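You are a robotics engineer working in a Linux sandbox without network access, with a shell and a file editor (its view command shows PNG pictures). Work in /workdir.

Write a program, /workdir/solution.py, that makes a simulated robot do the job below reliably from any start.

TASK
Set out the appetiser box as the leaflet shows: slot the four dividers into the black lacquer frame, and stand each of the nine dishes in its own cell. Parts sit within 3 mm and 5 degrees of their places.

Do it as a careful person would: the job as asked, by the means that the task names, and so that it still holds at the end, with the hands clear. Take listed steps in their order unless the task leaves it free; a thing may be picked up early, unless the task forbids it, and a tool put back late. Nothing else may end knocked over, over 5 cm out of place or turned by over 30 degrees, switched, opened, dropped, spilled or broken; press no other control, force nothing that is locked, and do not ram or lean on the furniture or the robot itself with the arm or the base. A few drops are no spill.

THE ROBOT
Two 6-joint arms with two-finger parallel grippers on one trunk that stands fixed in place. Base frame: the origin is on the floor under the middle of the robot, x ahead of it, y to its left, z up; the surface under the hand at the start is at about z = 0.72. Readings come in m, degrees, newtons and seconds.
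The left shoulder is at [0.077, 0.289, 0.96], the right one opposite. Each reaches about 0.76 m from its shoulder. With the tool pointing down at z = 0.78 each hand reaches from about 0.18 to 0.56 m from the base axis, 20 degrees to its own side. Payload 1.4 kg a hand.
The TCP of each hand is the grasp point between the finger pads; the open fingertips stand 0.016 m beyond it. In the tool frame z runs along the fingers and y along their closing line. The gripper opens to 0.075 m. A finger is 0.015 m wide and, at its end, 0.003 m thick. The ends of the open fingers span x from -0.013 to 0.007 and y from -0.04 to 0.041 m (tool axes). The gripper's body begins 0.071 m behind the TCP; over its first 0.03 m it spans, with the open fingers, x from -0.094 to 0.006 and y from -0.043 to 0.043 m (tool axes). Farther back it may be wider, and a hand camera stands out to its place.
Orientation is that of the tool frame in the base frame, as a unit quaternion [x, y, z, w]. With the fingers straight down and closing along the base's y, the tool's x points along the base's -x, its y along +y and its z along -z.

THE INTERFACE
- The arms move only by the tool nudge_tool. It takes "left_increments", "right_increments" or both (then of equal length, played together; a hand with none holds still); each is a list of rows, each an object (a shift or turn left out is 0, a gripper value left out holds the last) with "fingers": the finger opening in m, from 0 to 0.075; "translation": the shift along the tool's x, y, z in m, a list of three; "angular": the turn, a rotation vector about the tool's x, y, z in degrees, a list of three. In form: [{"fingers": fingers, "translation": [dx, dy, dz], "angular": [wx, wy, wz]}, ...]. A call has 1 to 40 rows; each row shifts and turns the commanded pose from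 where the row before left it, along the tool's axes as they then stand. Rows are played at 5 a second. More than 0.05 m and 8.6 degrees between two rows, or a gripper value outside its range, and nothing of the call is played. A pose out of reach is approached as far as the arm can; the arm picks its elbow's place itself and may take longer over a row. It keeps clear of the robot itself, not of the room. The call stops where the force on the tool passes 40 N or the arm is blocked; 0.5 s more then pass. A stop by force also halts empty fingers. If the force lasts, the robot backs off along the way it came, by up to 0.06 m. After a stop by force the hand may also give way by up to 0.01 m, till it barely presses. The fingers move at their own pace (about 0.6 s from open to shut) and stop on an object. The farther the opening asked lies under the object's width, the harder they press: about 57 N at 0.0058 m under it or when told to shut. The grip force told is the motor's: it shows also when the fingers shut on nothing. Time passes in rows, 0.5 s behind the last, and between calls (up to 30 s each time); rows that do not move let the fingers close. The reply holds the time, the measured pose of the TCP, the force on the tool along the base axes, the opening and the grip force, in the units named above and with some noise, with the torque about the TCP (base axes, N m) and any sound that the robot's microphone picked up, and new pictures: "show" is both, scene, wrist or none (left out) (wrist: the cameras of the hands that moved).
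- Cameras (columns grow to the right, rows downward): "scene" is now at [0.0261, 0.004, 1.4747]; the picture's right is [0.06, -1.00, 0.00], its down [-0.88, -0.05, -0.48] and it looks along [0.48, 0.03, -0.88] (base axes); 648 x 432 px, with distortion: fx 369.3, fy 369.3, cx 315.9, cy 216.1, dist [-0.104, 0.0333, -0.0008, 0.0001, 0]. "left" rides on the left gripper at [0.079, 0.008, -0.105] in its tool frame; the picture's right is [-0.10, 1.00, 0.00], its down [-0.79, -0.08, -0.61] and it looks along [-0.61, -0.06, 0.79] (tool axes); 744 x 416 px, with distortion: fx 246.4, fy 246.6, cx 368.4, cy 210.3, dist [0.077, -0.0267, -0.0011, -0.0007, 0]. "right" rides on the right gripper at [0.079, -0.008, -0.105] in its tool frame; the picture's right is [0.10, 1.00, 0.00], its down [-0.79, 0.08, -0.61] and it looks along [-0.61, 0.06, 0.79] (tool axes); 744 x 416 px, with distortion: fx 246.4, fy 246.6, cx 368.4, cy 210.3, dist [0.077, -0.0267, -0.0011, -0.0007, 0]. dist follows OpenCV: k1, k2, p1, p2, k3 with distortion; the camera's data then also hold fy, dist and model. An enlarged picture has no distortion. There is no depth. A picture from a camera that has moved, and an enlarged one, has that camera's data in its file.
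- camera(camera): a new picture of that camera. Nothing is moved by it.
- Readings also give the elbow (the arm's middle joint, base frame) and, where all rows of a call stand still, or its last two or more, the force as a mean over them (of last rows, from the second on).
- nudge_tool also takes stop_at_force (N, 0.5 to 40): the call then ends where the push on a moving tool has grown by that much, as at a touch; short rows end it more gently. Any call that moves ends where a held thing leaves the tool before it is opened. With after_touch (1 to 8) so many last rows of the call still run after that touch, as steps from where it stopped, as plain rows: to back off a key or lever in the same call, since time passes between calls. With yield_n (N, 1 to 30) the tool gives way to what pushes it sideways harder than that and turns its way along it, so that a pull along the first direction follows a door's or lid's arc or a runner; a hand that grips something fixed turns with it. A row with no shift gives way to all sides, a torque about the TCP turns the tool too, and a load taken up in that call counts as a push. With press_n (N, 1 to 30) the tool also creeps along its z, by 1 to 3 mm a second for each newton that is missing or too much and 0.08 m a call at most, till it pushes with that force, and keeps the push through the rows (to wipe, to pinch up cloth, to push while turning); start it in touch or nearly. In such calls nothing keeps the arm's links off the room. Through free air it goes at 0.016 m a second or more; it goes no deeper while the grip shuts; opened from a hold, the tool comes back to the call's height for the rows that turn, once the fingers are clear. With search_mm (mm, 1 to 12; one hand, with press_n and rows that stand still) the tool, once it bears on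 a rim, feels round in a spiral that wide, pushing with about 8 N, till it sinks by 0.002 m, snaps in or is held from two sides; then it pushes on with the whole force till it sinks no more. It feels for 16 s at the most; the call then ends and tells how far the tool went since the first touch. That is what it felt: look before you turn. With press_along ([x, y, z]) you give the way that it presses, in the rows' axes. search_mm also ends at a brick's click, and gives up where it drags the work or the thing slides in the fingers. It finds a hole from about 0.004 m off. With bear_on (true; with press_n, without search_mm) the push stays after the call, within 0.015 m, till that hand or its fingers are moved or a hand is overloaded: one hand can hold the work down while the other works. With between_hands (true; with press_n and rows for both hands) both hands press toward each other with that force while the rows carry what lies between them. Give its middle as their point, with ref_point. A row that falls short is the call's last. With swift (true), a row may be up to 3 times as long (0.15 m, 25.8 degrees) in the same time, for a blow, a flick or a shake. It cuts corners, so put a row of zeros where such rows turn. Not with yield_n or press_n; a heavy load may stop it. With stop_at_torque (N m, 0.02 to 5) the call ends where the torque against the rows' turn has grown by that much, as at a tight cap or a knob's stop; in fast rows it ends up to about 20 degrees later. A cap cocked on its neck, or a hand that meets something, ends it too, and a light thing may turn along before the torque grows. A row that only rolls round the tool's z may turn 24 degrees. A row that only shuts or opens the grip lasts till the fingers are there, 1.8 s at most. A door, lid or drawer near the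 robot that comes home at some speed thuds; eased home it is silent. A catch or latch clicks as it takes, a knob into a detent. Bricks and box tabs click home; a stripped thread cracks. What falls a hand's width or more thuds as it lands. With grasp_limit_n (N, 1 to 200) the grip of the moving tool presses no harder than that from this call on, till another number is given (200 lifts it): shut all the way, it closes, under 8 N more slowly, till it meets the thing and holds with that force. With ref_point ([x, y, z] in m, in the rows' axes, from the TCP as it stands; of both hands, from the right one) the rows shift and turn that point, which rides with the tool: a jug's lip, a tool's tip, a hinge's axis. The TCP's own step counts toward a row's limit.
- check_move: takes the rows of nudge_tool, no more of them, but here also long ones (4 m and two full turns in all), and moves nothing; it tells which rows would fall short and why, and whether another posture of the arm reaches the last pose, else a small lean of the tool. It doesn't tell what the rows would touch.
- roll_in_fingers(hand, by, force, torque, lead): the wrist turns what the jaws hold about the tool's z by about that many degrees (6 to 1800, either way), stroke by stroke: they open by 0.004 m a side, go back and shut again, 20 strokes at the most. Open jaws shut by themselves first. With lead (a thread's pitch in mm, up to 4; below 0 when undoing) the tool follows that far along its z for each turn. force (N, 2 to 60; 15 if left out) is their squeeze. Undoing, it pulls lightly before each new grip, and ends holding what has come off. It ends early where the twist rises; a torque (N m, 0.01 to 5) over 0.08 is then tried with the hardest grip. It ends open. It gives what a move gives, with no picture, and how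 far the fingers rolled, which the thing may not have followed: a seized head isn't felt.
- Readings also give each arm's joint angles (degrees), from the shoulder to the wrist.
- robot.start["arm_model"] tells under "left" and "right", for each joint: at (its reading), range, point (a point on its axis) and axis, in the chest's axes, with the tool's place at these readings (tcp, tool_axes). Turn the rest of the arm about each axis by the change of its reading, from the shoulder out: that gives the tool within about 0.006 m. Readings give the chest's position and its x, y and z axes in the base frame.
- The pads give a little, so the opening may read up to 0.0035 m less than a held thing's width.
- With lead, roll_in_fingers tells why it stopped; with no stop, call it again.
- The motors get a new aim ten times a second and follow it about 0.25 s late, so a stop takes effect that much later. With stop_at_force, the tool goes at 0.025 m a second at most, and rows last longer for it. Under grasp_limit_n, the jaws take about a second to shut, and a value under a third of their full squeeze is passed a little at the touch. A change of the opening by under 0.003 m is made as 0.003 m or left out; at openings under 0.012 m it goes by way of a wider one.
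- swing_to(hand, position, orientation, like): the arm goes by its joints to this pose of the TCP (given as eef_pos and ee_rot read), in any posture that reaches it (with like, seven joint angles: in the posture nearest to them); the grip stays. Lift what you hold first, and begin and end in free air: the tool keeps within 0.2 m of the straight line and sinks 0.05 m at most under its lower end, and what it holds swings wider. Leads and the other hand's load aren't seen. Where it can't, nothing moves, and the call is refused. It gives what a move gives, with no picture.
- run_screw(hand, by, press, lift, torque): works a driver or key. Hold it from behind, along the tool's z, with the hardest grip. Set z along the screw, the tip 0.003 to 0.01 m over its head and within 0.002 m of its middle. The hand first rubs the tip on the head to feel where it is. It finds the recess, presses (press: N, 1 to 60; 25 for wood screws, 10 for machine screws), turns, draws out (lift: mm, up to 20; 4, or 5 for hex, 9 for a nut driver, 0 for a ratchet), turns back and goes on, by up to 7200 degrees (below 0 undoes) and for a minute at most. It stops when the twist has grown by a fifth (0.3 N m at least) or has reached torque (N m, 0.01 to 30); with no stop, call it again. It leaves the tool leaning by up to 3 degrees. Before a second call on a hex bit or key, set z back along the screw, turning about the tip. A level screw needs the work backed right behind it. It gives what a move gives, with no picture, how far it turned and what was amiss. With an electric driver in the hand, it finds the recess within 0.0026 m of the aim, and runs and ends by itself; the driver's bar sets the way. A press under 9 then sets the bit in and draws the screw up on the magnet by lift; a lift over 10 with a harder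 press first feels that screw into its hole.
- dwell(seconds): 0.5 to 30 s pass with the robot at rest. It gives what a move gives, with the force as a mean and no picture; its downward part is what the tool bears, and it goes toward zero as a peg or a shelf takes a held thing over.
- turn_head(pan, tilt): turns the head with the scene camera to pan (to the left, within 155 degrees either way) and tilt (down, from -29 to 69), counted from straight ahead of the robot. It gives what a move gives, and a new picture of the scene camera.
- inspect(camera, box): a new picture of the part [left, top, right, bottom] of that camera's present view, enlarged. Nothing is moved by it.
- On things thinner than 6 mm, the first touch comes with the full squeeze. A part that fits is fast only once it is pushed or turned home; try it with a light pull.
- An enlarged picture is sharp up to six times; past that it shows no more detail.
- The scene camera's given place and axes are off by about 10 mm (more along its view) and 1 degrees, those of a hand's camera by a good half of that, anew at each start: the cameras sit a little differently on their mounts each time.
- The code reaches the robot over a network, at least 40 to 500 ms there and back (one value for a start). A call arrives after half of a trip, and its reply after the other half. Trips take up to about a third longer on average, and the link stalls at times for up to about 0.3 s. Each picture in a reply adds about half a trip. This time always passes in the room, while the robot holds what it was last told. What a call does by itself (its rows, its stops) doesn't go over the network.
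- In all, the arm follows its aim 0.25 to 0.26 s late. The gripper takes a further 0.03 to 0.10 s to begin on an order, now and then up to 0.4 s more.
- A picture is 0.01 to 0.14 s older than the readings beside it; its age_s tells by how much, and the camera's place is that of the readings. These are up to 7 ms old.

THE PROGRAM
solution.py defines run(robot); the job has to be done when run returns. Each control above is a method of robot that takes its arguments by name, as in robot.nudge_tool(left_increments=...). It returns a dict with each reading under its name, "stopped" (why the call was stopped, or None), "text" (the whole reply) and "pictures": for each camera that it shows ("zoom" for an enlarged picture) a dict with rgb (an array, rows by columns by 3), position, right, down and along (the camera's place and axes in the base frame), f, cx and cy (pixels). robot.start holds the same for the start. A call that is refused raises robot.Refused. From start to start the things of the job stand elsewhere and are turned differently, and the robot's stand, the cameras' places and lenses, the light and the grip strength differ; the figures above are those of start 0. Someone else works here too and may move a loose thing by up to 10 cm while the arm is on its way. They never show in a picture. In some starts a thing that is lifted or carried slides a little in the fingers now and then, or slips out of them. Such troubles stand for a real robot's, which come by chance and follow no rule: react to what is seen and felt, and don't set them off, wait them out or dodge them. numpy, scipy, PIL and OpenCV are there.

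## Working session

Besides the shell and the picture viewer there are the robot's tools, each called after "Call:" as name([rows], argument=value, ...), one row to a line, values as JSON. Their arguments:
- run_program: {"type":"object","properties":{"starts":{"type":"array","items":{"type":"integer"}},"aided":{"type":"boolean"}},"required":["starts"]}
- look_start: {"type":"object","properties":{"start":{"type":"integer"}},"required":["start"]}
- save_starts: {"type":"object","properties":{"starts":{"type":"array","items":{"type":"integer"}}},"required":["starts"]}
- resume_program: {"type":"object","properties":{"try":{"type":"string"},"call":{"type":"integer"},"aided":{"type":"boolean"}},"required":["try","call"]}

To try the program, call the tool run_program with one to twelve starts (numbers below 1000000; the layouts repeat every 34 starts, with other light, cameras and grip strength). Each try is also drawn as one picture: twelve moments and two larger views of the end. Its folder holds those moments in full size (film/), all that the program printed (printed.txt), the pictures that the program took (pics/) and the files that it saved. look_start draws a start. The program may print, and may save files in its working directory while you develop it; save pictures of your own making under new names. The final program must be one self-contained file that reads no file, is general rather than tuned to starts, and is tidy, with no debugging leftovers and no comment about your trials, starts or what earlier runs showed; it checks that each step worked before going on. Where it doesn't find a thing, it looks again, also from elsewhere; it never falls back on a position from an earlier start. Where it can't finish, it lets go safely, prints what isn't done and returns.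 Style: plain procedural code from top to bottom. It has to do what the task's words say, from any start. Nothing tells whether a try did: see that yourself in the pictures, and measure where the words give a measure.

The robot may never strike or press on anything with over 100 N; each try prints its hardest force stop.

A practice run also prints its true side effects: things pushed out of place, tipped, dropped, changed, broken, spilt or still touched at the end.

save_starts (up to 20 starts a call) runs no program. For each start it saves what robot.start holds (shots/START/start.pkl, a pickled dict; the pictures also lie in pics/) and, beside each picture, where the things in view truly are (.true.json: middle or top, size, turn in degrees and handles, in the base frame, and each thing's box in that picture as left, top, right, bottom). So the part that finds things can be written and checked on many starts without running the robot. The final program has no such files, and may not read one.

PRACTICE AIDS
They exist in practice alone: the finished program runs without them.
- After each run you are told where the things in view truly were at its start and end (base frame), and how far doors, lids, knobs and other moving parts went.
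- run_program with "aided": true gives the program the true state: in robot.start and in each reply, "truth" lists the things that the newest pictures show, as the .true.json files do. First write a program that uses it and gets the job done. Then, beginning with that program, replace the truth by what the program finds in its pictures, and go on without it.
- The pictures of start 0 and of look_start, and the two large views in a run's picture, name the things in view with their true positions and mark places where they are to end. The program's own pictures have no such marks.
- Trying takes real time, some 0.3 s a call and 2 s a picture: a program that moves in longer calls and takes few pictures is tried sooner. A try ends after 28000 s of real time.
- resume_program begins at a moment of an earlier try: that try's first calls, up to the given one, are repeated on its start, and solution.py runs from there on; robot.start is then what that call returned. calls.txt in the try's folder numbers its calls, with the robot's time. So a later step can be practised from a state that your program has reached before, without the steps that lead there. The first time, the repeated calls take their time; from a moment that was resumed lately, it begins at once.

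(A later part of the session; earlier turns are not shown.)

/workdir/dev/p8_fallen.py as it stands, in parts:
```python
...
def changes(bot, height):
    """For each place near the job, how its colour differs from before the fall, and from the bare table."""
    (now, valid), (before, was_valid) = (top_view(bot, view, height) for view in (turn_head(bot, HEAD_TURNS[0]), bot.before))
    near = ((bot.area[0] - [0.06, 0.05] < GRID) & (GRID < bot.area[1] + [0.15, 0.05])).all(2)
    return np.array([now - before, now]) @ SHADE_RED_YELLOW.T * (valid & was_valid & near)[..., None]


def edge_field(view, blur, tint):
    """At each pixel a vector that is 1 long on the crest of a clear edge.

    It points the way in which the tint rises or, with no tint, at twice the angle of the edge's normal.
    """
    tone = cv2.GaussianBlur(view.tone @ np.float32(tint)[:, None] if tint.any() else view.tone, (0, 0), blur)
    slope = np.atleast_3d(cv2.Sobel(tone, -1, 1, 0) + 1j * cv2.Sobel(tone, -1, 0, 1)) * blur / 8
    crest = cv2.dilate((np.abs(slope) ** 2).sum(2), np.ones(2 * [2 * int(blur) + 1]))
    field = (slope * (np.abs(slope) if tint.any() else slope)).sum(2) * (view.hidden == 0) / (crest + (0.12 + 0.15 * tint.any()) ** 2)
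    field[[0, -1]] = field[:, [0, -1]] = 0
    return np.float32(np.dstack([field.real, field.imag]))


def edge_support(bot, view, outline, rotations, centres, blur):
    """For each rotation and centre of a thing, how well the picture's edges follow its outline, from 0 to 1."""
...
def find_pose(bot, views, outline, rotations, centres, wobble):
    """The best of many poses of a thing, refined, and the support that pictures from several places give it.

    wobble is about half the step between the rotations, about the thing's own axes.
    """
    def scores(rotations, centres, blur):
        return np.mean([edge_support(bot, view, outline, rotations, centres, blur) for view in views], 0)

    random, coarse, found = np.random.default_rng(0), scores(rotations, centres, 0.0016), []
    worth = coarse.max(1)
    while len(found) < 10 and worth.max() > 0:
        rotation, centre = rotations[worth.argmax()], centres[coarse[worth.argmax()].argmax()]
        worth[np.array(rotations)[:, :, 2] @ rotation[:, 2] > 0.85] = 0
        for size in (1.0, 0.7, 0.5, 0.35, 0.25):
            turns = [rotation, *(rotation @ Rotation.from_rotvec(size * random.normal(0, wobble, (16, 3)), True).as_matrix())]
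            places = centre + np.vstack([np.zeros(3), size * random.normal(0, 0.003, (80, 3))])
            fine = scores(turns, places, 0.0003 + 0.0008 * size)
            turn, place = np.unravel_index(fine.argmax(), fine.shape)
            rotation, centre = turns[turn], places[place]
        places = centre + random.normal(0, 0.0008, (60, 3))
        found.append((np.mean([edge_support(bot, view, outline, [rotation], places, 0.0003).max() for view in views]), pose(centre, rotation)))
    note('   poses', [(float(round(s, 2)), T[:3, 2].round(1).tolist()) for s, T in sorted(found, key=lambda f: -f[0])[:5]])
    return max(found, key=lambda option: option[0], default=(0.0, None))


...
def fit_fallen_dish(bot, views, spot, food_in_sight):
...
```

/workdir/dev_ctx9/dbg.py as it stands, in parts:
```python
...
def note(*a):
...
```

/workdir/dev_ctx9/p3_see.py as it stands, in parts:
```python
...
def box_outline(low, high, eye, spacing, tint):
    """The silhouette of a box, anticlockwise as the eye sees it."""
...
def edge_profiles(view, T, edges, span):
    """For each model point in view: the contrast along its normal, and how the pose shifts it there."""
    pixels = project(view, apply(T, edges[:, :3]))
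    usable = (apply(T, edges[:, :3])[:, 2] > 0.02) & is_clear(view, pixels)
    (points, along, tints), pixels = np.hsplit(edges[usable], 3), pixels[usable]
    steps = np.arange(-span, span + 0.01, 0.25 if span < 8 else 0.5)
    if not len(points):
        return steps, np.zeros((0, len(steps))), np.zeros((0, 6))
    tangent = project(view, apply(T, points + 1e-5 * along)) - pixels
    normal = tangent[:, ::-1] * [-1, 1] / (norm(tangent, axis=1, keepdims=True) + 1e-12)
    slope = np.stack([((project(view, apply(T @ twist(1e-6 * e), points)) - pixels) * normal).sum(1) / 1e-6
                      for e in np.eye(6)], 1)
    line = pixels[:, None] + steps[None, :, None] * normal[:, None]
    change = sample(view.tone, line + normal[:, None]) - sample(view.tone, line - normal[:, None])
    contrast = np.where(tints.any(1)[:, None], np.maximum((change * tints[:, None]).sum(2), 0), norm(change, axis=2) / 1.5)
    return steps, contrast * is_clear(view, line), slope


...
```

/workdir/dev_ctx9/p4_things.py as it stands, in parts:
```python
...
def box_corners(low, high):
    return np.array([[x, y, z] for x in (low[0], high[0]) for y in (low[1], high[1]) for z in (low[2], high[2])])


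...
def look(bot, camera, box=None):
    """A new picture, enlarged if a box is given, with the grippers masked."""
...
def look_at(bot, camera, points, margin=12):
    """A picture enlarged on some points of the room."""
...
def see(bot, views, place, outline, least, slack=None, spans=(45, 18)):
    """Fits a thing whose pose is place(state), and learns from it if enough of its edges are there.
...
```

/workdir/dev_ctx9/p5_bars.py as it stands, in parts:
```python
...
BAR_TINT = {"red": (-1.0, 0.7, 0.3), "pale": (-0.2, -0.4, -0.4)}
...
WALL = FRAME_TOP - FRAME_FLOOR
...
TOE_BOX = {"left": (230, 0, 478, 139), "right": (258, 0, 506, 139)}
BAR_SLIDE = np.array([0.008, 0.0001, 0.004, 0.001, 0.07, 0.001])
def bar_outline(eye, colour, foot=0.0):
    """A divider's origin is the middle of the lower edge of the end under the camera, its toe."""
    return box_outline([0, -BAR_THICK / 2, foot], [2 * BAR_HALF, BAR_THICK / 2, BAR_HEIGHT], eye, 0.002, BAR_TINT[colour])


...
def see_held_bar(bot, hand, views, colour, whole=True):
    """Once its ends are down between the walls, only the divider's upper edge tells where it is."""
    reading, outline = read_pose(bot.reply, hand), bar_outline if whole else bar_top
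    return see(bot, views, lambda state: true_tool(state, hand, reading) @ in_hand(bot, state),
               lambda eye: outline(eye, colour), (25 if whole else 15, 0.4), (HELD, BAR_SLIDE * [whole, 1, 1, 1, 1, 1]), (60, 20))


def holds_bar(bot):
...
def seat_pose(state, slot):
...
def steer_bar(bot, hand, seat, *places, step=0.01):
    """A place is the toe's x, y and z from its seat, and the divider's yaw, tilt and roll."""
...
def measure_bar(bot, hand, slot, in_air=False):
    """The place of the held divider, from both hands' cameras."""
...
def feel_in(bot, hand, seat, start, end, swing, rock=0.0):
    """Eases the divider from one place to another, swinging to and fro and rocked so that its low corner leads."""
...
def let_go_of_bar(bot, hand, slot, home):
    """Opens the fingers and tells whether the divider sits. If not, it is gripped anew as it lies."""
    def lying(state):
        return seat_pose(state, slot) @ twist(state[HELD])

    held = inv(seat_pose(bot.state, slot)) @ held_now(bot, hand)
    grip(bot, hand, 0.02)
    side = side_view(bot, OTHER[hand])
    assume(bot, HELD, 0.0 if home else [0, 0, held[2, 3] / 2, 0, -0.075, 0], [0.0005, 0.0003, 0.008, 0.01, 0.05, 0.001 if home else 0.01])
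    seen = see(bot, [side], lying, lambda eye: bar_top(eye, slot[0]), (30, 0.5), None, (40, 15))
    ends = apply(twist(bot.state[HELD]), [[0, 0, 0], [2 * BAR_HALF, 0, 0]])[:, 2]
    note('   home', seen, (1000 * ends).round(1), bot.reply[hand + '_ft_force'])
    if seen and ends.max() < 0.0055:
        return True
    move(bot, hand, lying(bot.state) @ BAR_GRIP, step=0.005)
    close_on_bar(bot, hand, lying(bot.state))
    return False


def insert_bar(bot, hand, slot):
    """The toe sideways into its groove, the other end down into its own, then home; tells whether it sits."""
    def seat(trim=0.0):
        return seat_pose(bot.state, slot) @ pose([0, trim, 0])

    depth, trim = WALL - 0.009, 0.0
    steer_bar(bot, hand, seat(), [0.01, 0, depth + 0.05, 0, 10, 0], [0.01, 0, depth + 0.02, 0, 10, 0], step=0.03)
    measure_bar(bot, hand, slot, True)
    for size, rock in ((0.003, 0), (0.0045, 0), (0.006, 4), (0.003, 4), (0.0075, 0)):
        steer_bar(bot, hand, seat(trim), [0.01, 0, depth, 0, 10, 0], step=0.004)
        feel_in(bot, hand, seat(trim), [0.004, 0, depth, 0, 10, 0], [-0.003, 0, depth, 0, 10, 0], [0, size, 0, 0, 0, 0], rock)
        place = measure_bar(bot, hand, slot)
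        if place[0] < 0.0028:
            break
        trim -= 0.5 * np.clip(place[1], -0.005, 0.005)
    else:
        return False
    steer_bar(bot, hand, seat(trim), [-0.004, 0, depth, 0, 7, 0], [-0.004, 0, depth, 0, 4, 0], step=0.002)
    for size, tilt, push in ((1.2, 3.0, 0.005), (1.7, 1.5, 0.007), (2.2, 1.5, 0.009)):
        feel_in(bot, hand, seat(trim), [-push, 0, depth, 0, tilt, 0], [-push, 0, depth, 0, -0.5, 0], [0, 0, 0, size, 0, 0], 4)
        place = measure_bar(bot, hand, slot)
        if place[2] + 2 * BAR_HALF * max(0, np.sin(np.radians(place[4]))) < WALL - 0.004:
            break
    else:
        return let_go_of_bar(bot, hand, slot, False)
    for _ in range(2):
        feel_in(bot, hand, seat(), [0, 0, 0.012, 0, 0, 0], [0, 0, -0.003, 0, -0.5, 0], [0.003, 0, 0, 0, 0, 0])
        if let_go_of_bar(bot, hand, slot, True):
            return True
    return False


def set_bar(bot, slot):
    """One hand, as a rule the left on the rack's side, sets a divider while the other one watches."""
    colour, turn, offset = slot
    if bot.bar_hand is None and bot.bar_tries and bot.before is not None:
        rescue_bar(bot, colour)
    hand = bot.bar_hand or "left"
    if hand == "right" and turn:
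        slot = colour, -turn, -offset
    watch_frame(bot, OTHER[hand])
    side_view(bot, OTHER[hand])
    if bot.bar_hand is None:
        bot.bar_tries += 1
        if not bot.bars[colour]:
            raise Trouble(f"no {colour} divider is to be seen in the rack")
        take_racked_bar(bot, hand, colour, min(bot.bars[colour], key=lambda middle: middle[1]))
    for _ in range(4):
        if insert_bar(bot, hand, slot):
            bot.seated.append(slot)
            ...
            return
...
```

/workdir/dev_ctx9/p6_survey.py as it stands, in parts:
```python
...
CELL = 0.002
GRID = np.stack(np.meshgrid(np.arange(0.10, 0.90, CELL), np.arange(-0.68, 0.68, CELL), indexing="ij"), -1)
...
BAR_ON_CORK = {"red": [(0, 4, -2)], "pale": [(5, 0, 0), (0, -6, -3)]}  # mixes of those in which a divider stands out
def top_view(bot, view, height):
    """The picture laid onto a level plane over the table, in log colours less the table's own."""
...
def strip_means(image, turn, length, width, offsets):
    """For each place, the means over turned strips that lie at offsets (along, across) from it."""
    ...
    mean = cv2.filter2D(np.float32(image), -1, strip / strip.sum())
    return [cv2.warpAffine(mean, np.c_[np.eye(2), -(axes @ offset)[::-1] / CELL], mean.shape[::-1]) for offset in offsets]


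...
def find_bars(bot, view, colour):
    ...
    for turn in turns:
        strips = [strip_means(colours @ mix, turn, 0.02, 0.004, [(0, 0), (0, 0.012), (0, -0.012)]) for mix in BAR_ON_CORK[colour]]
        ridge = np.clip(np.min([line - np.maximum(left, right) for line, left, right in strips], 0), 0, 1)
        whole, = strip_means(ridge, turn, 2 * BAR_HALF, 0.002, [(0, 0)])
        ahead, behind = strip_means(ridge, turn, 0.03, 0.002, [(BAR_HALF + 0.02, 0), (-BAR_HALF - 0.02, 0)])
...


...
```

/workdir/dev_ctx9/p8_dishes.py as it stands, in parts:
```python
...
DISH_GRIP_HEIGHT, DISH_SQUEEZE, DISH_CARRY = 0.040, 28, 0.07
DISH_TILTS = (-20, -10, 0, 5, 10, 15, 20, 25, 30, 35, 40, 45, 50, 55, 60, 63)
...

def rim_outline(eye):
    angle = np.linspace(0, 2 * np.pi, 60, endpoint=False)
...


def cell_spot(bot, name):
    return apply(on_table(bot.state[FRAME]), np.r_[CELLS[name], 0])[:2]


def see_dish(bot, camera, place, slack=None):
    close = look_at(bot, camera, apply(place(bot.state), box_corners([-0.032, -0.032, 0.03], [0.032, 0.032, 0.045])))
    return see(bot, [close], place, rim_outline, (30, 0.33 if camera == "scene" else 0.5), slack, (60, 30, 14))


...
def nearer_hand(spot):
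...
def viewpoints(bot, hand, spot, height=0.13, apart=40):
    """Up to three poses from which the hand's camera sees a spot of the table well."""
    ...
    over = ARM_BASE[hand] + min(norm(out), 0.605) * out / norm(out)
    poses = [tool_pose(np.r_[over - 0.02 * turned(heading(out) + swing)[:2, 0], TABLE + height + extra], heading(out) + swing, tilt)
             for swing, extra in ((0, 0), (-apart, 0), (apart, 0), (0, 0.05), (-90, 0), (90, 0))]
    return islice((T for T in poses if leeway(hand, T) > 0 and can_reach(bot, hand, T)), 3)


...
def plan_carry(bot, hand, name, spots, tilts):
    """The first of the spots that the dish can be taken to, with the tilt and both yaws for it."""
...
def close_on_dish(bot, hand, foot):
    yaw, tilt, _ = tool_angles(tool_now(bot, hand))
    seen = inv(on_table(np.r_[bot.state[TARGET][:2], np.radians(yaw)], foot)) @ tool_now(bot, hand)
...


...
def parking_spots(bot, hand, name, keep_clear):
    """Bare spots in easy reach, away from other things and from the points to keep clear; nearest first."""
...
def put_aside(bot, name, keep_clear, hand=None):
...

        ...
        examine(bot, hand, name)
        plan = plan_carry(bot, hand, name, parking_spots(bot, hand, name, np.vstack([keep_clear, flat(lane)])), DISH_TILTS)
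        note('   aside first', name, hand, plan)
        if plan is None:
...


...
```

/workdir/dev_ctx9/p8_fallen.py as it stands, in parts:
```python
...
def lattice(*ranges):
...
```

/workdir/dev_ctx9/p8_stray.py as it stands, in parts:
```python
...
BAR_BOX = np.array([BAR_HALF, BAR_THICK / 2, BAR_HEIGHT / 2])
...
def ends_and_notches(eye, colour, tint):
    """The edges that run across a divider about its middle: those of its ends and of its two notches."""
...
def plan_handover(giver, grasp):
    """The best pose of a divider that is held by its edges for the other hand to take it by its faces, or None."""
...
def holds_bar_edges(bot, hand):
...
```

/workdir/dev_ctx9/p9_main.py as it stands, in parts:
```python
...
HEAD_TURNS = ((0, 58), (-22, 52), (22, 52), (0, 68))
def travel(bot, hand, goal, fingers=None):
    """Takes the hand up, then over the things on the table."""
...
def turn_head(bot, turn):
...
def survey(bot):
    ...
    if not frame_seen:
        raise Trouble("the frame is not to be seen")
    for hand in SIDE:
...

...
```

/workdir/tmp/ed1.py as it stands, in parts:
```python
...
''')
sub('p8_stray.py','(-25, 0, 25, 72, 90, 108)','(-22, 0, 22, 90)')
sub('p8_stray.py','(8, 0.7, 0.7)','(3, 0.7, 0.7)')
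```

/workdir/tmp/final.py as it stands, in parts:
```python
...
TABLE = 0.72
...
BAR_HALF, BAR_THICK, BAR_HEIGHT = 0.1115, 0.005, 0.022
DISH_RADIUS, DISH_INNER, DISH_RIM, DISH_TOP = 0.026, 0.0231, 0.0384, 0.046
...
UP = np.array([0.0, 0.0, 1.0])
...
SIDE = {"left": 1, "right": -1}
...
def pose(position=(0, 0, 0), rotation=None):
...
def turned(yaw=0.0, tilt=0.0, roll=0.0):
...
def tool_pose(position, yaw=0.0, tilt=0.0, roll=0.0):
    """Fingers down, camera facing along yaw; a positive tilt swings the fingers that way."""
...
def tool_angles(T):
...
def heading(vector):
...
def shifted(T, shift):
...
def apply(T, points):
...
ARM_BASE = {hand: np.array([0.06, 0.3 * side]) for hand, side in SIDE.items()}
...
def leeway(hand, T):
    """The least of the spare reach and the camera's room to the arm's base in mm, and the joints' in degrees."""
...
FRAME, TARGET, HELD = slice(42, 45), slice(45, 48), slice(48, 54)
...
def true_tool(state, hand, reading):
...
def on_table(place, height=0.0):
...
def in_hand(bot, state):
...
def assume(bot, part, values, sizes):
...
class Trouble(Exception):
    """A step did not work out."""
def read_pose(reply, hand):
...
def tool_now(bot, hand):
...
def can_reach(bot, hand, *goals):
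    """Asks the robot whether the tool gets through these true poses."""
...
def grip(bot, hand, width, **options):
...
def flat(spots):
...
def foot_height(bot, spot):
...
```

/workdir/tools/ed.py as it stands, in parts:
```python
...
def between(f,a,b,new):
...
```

```bash
cd /workdir && python3 - <<'E'
import sys; sys.path.insert(0,'tools'); from ed import *
sub('p3_see.py','''    contrast = np.where(tints.any(1)[:, None], np.maximum((change * tints[:, None]).sum(2), 0), norm(change, axis=2) / 1.5)
''','''    tinted = np.maximum((change * tints[:, None]).sum(2), 0)
    contrast = np.where(tints.any(1)[:, None], tinted, norm(change, axis=2) / 1.5)
''')
sub('p4_things.py','''    return np.array([[x, y, z] for x in (low[0], high[0]) for y in (low[1], high[1]) for z in (low[2], high[2])])
''','''    return lattice(*zip(low, high))
''')
sub('p5_bars.py','''    return box_outline([0, -BAR_THICK / 2, foot], [2 * BAR_HALF, BAR_THICK / 2, BAR_HEIGHT], eye, 0.002, BAR_TINT[colour])
''','''    low, high = [0, -BAR_THICK / 2, foot], [2 * BAR_HALF, BAR_THICK / 2, BAR_HEIGHT]
    return box_outline(low, high, eye, 0.002, BAR_TINT[colour])
''')
sub('p5_bars.py','''    reading, outline = read_pose(bot.reply, hand), bar_outline if whole else bar_top
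    return see(bot, views, lambda state: true_tool(state, hand, reading) @ in_hand(bot, state),
               lambda eye: outline(eye, colour), (25 if whole else 15, 0.4), (HELD, BAR_SLIDE * [whole, 1, 1, 1, 1, 1]), (60, 20))
''','''    reading, outline = read_pose(bot.reply, hand), bar_outline if whole else bar_top
    slack = HELD, BAR_SLIDE * [whole, 1, 1, 1, 1, 1]
    return see(bot, views, lambda state: true_tool(state, hand, reading) @ in_hand(bot, state),
               lambda eye: outline(eye, colour), (25 if whole else 15, 0.4), slack, (60, 20))
''')
sub('p5_bars.py','''    assume(bot, HELD, 0.0 if home else [0, 0, held[2, 3] / 2, 0, -0.075, 0], [0.0005, 0.0003, 0.008, 0.01, 0.05, 0.001 if home else 0.01])
''','''    assume(bot, HELD, 0.0 if home else [0, 0, held[2, 3] / 2, 0, -0.075, 0],
           [0.0005, 0.0003, 0.008, 0.01, 0.05, 0.001 if home else 0.01])
''')
between('p5_bars.py','''    def seat(trim=0.0):''','def set_bar(','''    def seat(trim=0.0):
        return seat_pose(bot.state, slot) @ pose([0, trim, 0])

    def toe(along, tilt, height=0.0):
        return [along, 0, WALL - 0.009 + height, 0, tilt, 0]

    trim = 0.0
    steer_bar(bot, hand, seat(), toe(0.01, 10, 0.05), toe(0.01, 10, 0.02), step=0.03)
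    measure_bar(bot, hand, slot, True)
    for size, rock in ((0.003, 0), (0.0045, 0), (0.006, 4), (0.003, 4), (0.0075, 0)):
        steer_bar(bot, hand, seat(trim), toe(0.01, 10), step=0.004)
        feel_in(bot, hand, seat(trim), toe(0.004, 10), toe(-0.003, 10), [0, size, 0, 0, 0, 0], rock)
        place = measure_bar(bot, hand, slot)
        if place[0] < 0.0028:
            break
        trim -= 0.5 * np.clip(place[1], -0.005, 0.005)
    else:
        return False
    steer_bar(bot, hand, seat(trim), toe(-0.004, 7), toe(-0.004, 4), step=0.002)
    for size, tilt, push in ((1.2, 3.0, 0.005), (1.7, 1.5, 0.007), (2.2, 1.5, 0.009)):
        feel_in(bot, hand, seat(trim), toe(-push, tilt), toe(-push, -0.5), [0, 0, 0, size, 0, 0], 4)
        place = measure_bar(bot, hand, slot)
        if place[2] + 2 * BAR_HALF * max(0, np.sin(np.radians(place[4]))) < WALL - 0.004:
            break
    else:
        return let_go_of_bar(bot, hand, slot, False)
    for _ in range(2):
        feel_in(bot, hand, seat(), [0, 0, 0.012, 0, 0, 0], [0, 0, -0.003, 0, -0.5, 0], [0.003, 0, 0, 0, 0, 0])
        if let_go_of_bar(bot, hand, slot, True):
            return True
    return False


''')
sub('p6_survey.py','''    return [cv2.warpAffine(mean, np.c_[np.eye(2), -(axes @ offset)[::-1] / CELL], mean.shape[::-1]) for offset in offsets]
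''','''    shifts = [-(axes @ offset)[::-1] / CELL for offset in offsets]
    return [cv2.warpAffine(mean, np.c_[np.eye(2), shift], mean.shape[::-1]) for shift in shifts]
''')
sub('p6_survey.py','''        strips = [strip_means(colours @ mix, turn, 0.02, 0.004, [(0, 0), (0, 0.012), (0, -0.012)]) for mix in BAR_ON_CORK[colour]]
''','''        strips = [strip_means(colours @ mix, turn, 0.02, 0.004, [(0, 0), (0, 0.012), (0, -0.012)])
                  for mix in BAR_ON_CORK[colour]]
''')
sub('p8_dishes.py','''    poses = [tool_pose(np.r_[over - 0.02 * turned(heading(out) + swing)[:2, 0], TABLE + height + extra], heading(out) + swing, tilt)
             for swing, extra in ((0, 0), (-apart, 0), (apart, 0), (0, 0.05), (-90, 0), (90, 0))]
''','''    yaws = heading(out) + np.array([0, -apart, apart, 0, -90, 90])
    poses = [tool_pose(np.r_[over - 0.02 * turned(yaw)[:2, 0], TABLE + height + extra], yaw, tilt)
             for yaw, extra in zip(yaws, (0, 0, 0, 0.05, 0, 0))]
''')
sub('p8_dishes.py','yaw, tilt, _ = tool_angles(tool_now(bot, hand))','yaw = tool_angles(tool_now(bot, hand))[0]')
sub('p8_dishes.py','''        plan = plan_carry(bot, hand, name, parking_spots(bot, hand, name, np.vstack([keep_clear, flat(lane)])), DISH_TILTS)
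''','''        keep_clear = np.vstack([keep_clear, flat(lane)])
        plan = plan_carry(bot, hand, name, parking_spots(bot, hand, name, keep_clear), DISH_TILTS)
''')
between('p8_dishes.py','def rim_outline(eye):','def cell_spot','''def rim_outline():
    angle = np.linspace(0, 2 * np.pi, 60, endpoint=False)
    out = np.c_[np.cos(angle), np.sin(angle), 0 * angle]
    return np.vstack([np.hstack([radius * out + DISH_RIM * UP, way * np.cross(UP, out), 0 * out])
                      for radius, way in ((DISH_RADIUS, 1), (DISH_INNER, -1))])


''')
sub('p8_dishes.py','''    return see(bot, [close], place, rim_outline, (30, 0.33 if camera == "scene" else 0.5), slack, (60, 30, 14))
''','''    least = 30, 0.33 if camera == "scene" else 0.5
    return see(bot, [close], place, lambda eye: rim_outline(), least, slack, (60, 30, 14))
''')
sub('p8_fallen.py','''    (now, valid), (before, was_valid) = (top_view(bot, view, height) for view in (turn_head(bot, HEAD_TURNS[0]), bot.before))
''','''    now, valid = top_view(bot, turn_head(bot, HEAD_TURNS[0]), height)
    before, was_valid = top_view(bot, bot.before, height)
''')
sub('p8_fallen.py','''    field = (slope * (np.abs(slope) if tint.any() else slope)).sum(2) * (view.hidden == 0) / (crest + (0.12 + 0.15 * tint.any()) ** 2)
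''','''    field = (slope * (np.abs(slope) if tint.any() else slope)).sum(2) * (view.hidden == 0)
    field /= crest + (0.27 if tint.any() else 0.12) ** 2
''')
between('p8_fallen.py','''            turns = [rotation, *(rotation @ Rotation''','''    note('   poses\'''','''            nudges = Rotation.from_rotvec(size * random.normal(0, wobble, (16, 3)), degrees=True).as_matrix()
            turns = [rotation, *(rotation @ nudges)]
            places = centre + np.vstack([np.zeros(3), size * random.normal(0, 0.003, (80, 3))])
            fine = scores(turns, places, 0.0003 + 0.0008 * size)
            turn, place = np.unravel_index(fine.argmax(), fine.shape)
            rotation, centre = turns[turn], places[place]
        places = centre + random.normal(0, 0.0008, (60, 3))
        support = np.mean([edge_support(bot, view, outline, [rotation], places, 0.0003).max() for view in views])
        found.append((support, pose(centre, rotation)))
''')
sub('p8_fallen.py','''        support, dish = fit_fallen_dish(bot, views, spot, sure > 3 and norm(food - spot) < 0.035) if views else (0.0, None)
''','''        food_in_sight = sure > 3 and norm(food - spot) < 0.035
        support, dish = fit_fallen_dish(bot, views, spot, food_in_sight) if views else (0.0, None)
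''')
sub('p8_fallen.py','''    aims = [tool_pose(np.zeros(3), yaw, tilt) for tilt in tilts] + [tool_pose(np.zeros(3), yaw + swing) for swing in (-90, 90)]
''','''    aims = [tool_pose(np.zeros(3), yaw, tilt) for tilt in tilts]
    aims += [tool_pose(np.zeros(3), yaw + swing) for swing in (-90, 90)]
''')
sub('p8_fallen.py','''        if grip(bot, hand, 0.0, grasp_limit_n=DISH_SQUEEZE) < 2 * DISH_RADIUS + 0.002 or not foot_height(bot, take[:2, 3]):
''','''        held = grip(bot, hand, 0.0, grasp_limit_n=DISH_SQUEEZE)
        if held < 2 * DISH_RADIUS + 0.002 or not foot_height(bot, take[:2, 3]):
''')
sub('p8_fallen.py','''    for goals, step in (([shifted(T, DISH_CARRY * UP) for T in (take, put)], 0.02), ([shifted(put, 0.01 * UP)], 0.02), ([shifted(put, -0.002 * UP)], 0.003)):
''','''    over = [shifted(T, DISH_CARRY * UP) for T in (take, put)]
    for goals, step in ((over, 0.02), ([shifted(put, 0.01 * UP)], 0.02), ([shifted(put, -0.002 * UP)], 0.003)):
''')
sub('p8_stray.py','''    gain = redder if colour == "red" else np.max([1.5 * yellower * was_bare, np.minimum(lighter, -2 * redder - 0.1), lighter - 0.6], 0)
''','''    paler = np.max([1.5 * yellower * was_bare, np.minimum(lighter, -2 * redder - 0.1), lighter - 0.6], 0)
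    gain = redder if colour == "red" else paler
''')
sub('p8_stray.py','''    flips, centres = [bar[:3, :3], bar[:3, :3] @ turned(roll=180)], apply(bar, lattice(np.arange(-0.07, 0.07, 0.001), (0,), (0,)))
    across = np.array([edge_support(bot, view, lambda eye: ends_and_notches(eye, colour, tint), flips, centres, 0.001) for view in views])
''','''    flips = [bar[:3, :3], bar[:3, :3] @ turned(roll=180)]
    centres = apply(bar, lattice(np.arange(-0.07, 0.07, 0.001), (0,), (0,)))
    across = np.array([edge_support(bot, view, lambda eye: ends_and_notches(eye, colour, tint), flips, centres, 0.001)
                       for view in views])
''')
sub('p8_stray.py','''    return (apply(middle, box_corners(-BAR_BOX, BAR_BOX))[:, 2].min() > TABLE - 0.005
            and all(np.abs(apply(inv(seat) @ middle, [BAR_BOX * [end, 0, 0] for end in (-1, 1)])[:, 1:]).max() > 0.01 for seat in seats))
''','''    ends = [[-BAR_HALF, 0, 0], [BAR_HALF, 0, 0]]
    return (apply(middle, box_corners(-BAR_BOX, BAR_BOX))[:, 2].min() > TABLE - 0.005
            and all(np.abs(apply(inv(seat) @ middle, ends)[:, 1:]).max() > 0.01 for seat in seats))
''')
sub('p8_stray.py','''        hand, views = nearer_hand(place[:2]), []
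        for T in viewpoints(bot, hand, place[:2], 0.16, 65):
            travel(bot, hand, T, 0.075)
            views.append(look_at(bot, hand, apply(on_table(place), box_corners([-0.125, -0.025, 0], [0.125, 0.025, 0.05]))))
''','''        hand, views = nearer_hand(place[:2]), []
        box = apply(on_table(place), box_corners([-0.125, -0.025, 0], [0.125, 0.025, 0.05]))
        for T in viewpoints(bot, hand, place[:2], 0.16, 65):
            travel(bot, hand, T, 0.075)
            views.append(look_at(bot, hand, box))
''')
sub('p8_stray.py','''    bot.bars = {colour: [at for at in places if norm(at[:2] - middle[:2, 3]) > 0.03] for colour, places in bot.bars.items()}
''','''    for colour, places in bot.bars.items():
        bot.bars[colour] = [at for at in places if norm(at[:2] - middle[:2, 3]) > 0.03]
''')
sub('p8_stray.py','''    for end, along, turn, tilt, width in product((0, 180), (0, 0.02, 0.045, 0.07, 0.09), (0, 180), (0, 15, 30), (0.04, 0.03)):
''','''    grips = product((0, 180), (0, 0.02, 0.045, 0.07, 0.09), (0, 180), (0, 15, 30), (0.04, 0.03))
    for end, along, turn, tilt, width in grips:
''')
sub('p8_stray.py','''            options.append((tilt / 3 + 100 * abs(along - 0.02) - 1200 * width - 2000 * min(high, 0.014), take, width, inv(take) @ bar))
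''','''            cost = tilt / 3 + 100 * abs(along - 0.02) - 1200 * width - 2000 * min(high, 0.014)
            options.append((cost, take, width, inv(take) @ bar))
''')
sub('p8_stray.py','''        meeting = plan_handover(hand, grasp)
        if meeting is not None and can_reach(bot, hand, shifted(take, 0.05 * UP), take, shifted(take, 0.07 * UP), meeting @ inv(grasp)):
''','''        meeting, way = plan_handover(hand, grasp), [shifted(take, height * UP) for height in (0.05, 0.0, 0.07)]
        if meeting is not None and can_reach(bot, hand, *way, meeting @ inv(grasp)):
''')
sub('p8_stray.py','''        seen = holds_bar_edges(bot, giver) and see_held_bar(bot, giver, [look(bot, taker), look(bot, taker, TOE_BOX[taker])], colour)
''','''        views = [look(bot, taker), look(bot, taker, TOE_BOX[taker])]
        seen = holds_bar_edges(bot, giver) and see_held_bar(bot, giver, views, colour)
''')
sub('p9_main.py','''    out, side = centre - ARM_BASE[hand], SIDE[hand]
    for aside, swing, short, height, lean in ((0, 0, 0.15, 0.21, 60), (15, -45, 0.07, 0.15, 50), (-4, 35, 0.07, 0.15, 50)):
''','''    out, side = centre - ARM_BASE[hand], SIDE[hand]
    stances = (0, 0, 0.15, 0.21, 60), (15, -45, 0.07, 0.15, 50), (-4, 35, 0.07, 0.15, 50)
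    for aside, swing, short, height, lean in stances:
''')
sub('p9_main.py','''        table_edge=None, area=None, bare=np.zeros(GRID.shape[:2], bool), before=None, rack=[], bars={}, bar_hand=None, bar_from=None, bar_tries=0, seated=[],
''','''        table_edge=None, area=None, bare=np.zeros(GRID.shape[:2], bool), before=None,
        rack=[], bars={}, bar_hand=None, bar_from=None, bar_tries=0, seated=[],
''')
sub('p9_main.py','''    if not frame_seen:
        raise Trouble("the frame is not to be seen")
''','''    bot.standing &= set(bot.dishes)
    if not frame_seen:
        raise Trouble("the frame is not to be seen" + (" with its dividers in it" if bot.seated else ""))
''')
E
python3 tools/final.py /tmp/final.py; awk 'length>120{print FILENAME":"FNR": "$0}' /tmp/final.py; python3 -m pyflakes /tmp/final.py 2>&1 | head -3; python3 -m pycodestyle --max-line-length=120 /tmp/final.py 2>&1 | head
```

```text
undefined set()
2060 lines; 1 over 120
/tmp/final.py:1712:         room = min(leeway(hand, T @ pose([0, 0, -back])) for hand, T in ((giver, give), (taker, take)) for back in (0, 0.05))
python3.13: No module named pyflakes
python3.13: No module named pycodestyle
```

```bash
cd /workdir && python3 - <<'E'
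import sys; sys.path.insert(0,'tools'); from ed import *
sub('p8_stray.py','''        room = min(leeway(hand, T @ pose([0, 0, -back])) for hand, T in ((giver, give), (taker, take)) for back in (0, 0.05))
''','''        room = min(leeway(hand, T @ pose([0, 0, -back]))
                   for hand, T in ((giver, give), (taker, take)) for back in (0, 0.05))
''')
E
python3 tools/final.py; grep -n -E "open\(|pickle|truth|note\(|debug" solution.py
```

```text
undefined set()
2061 lines; 0 over 120
```

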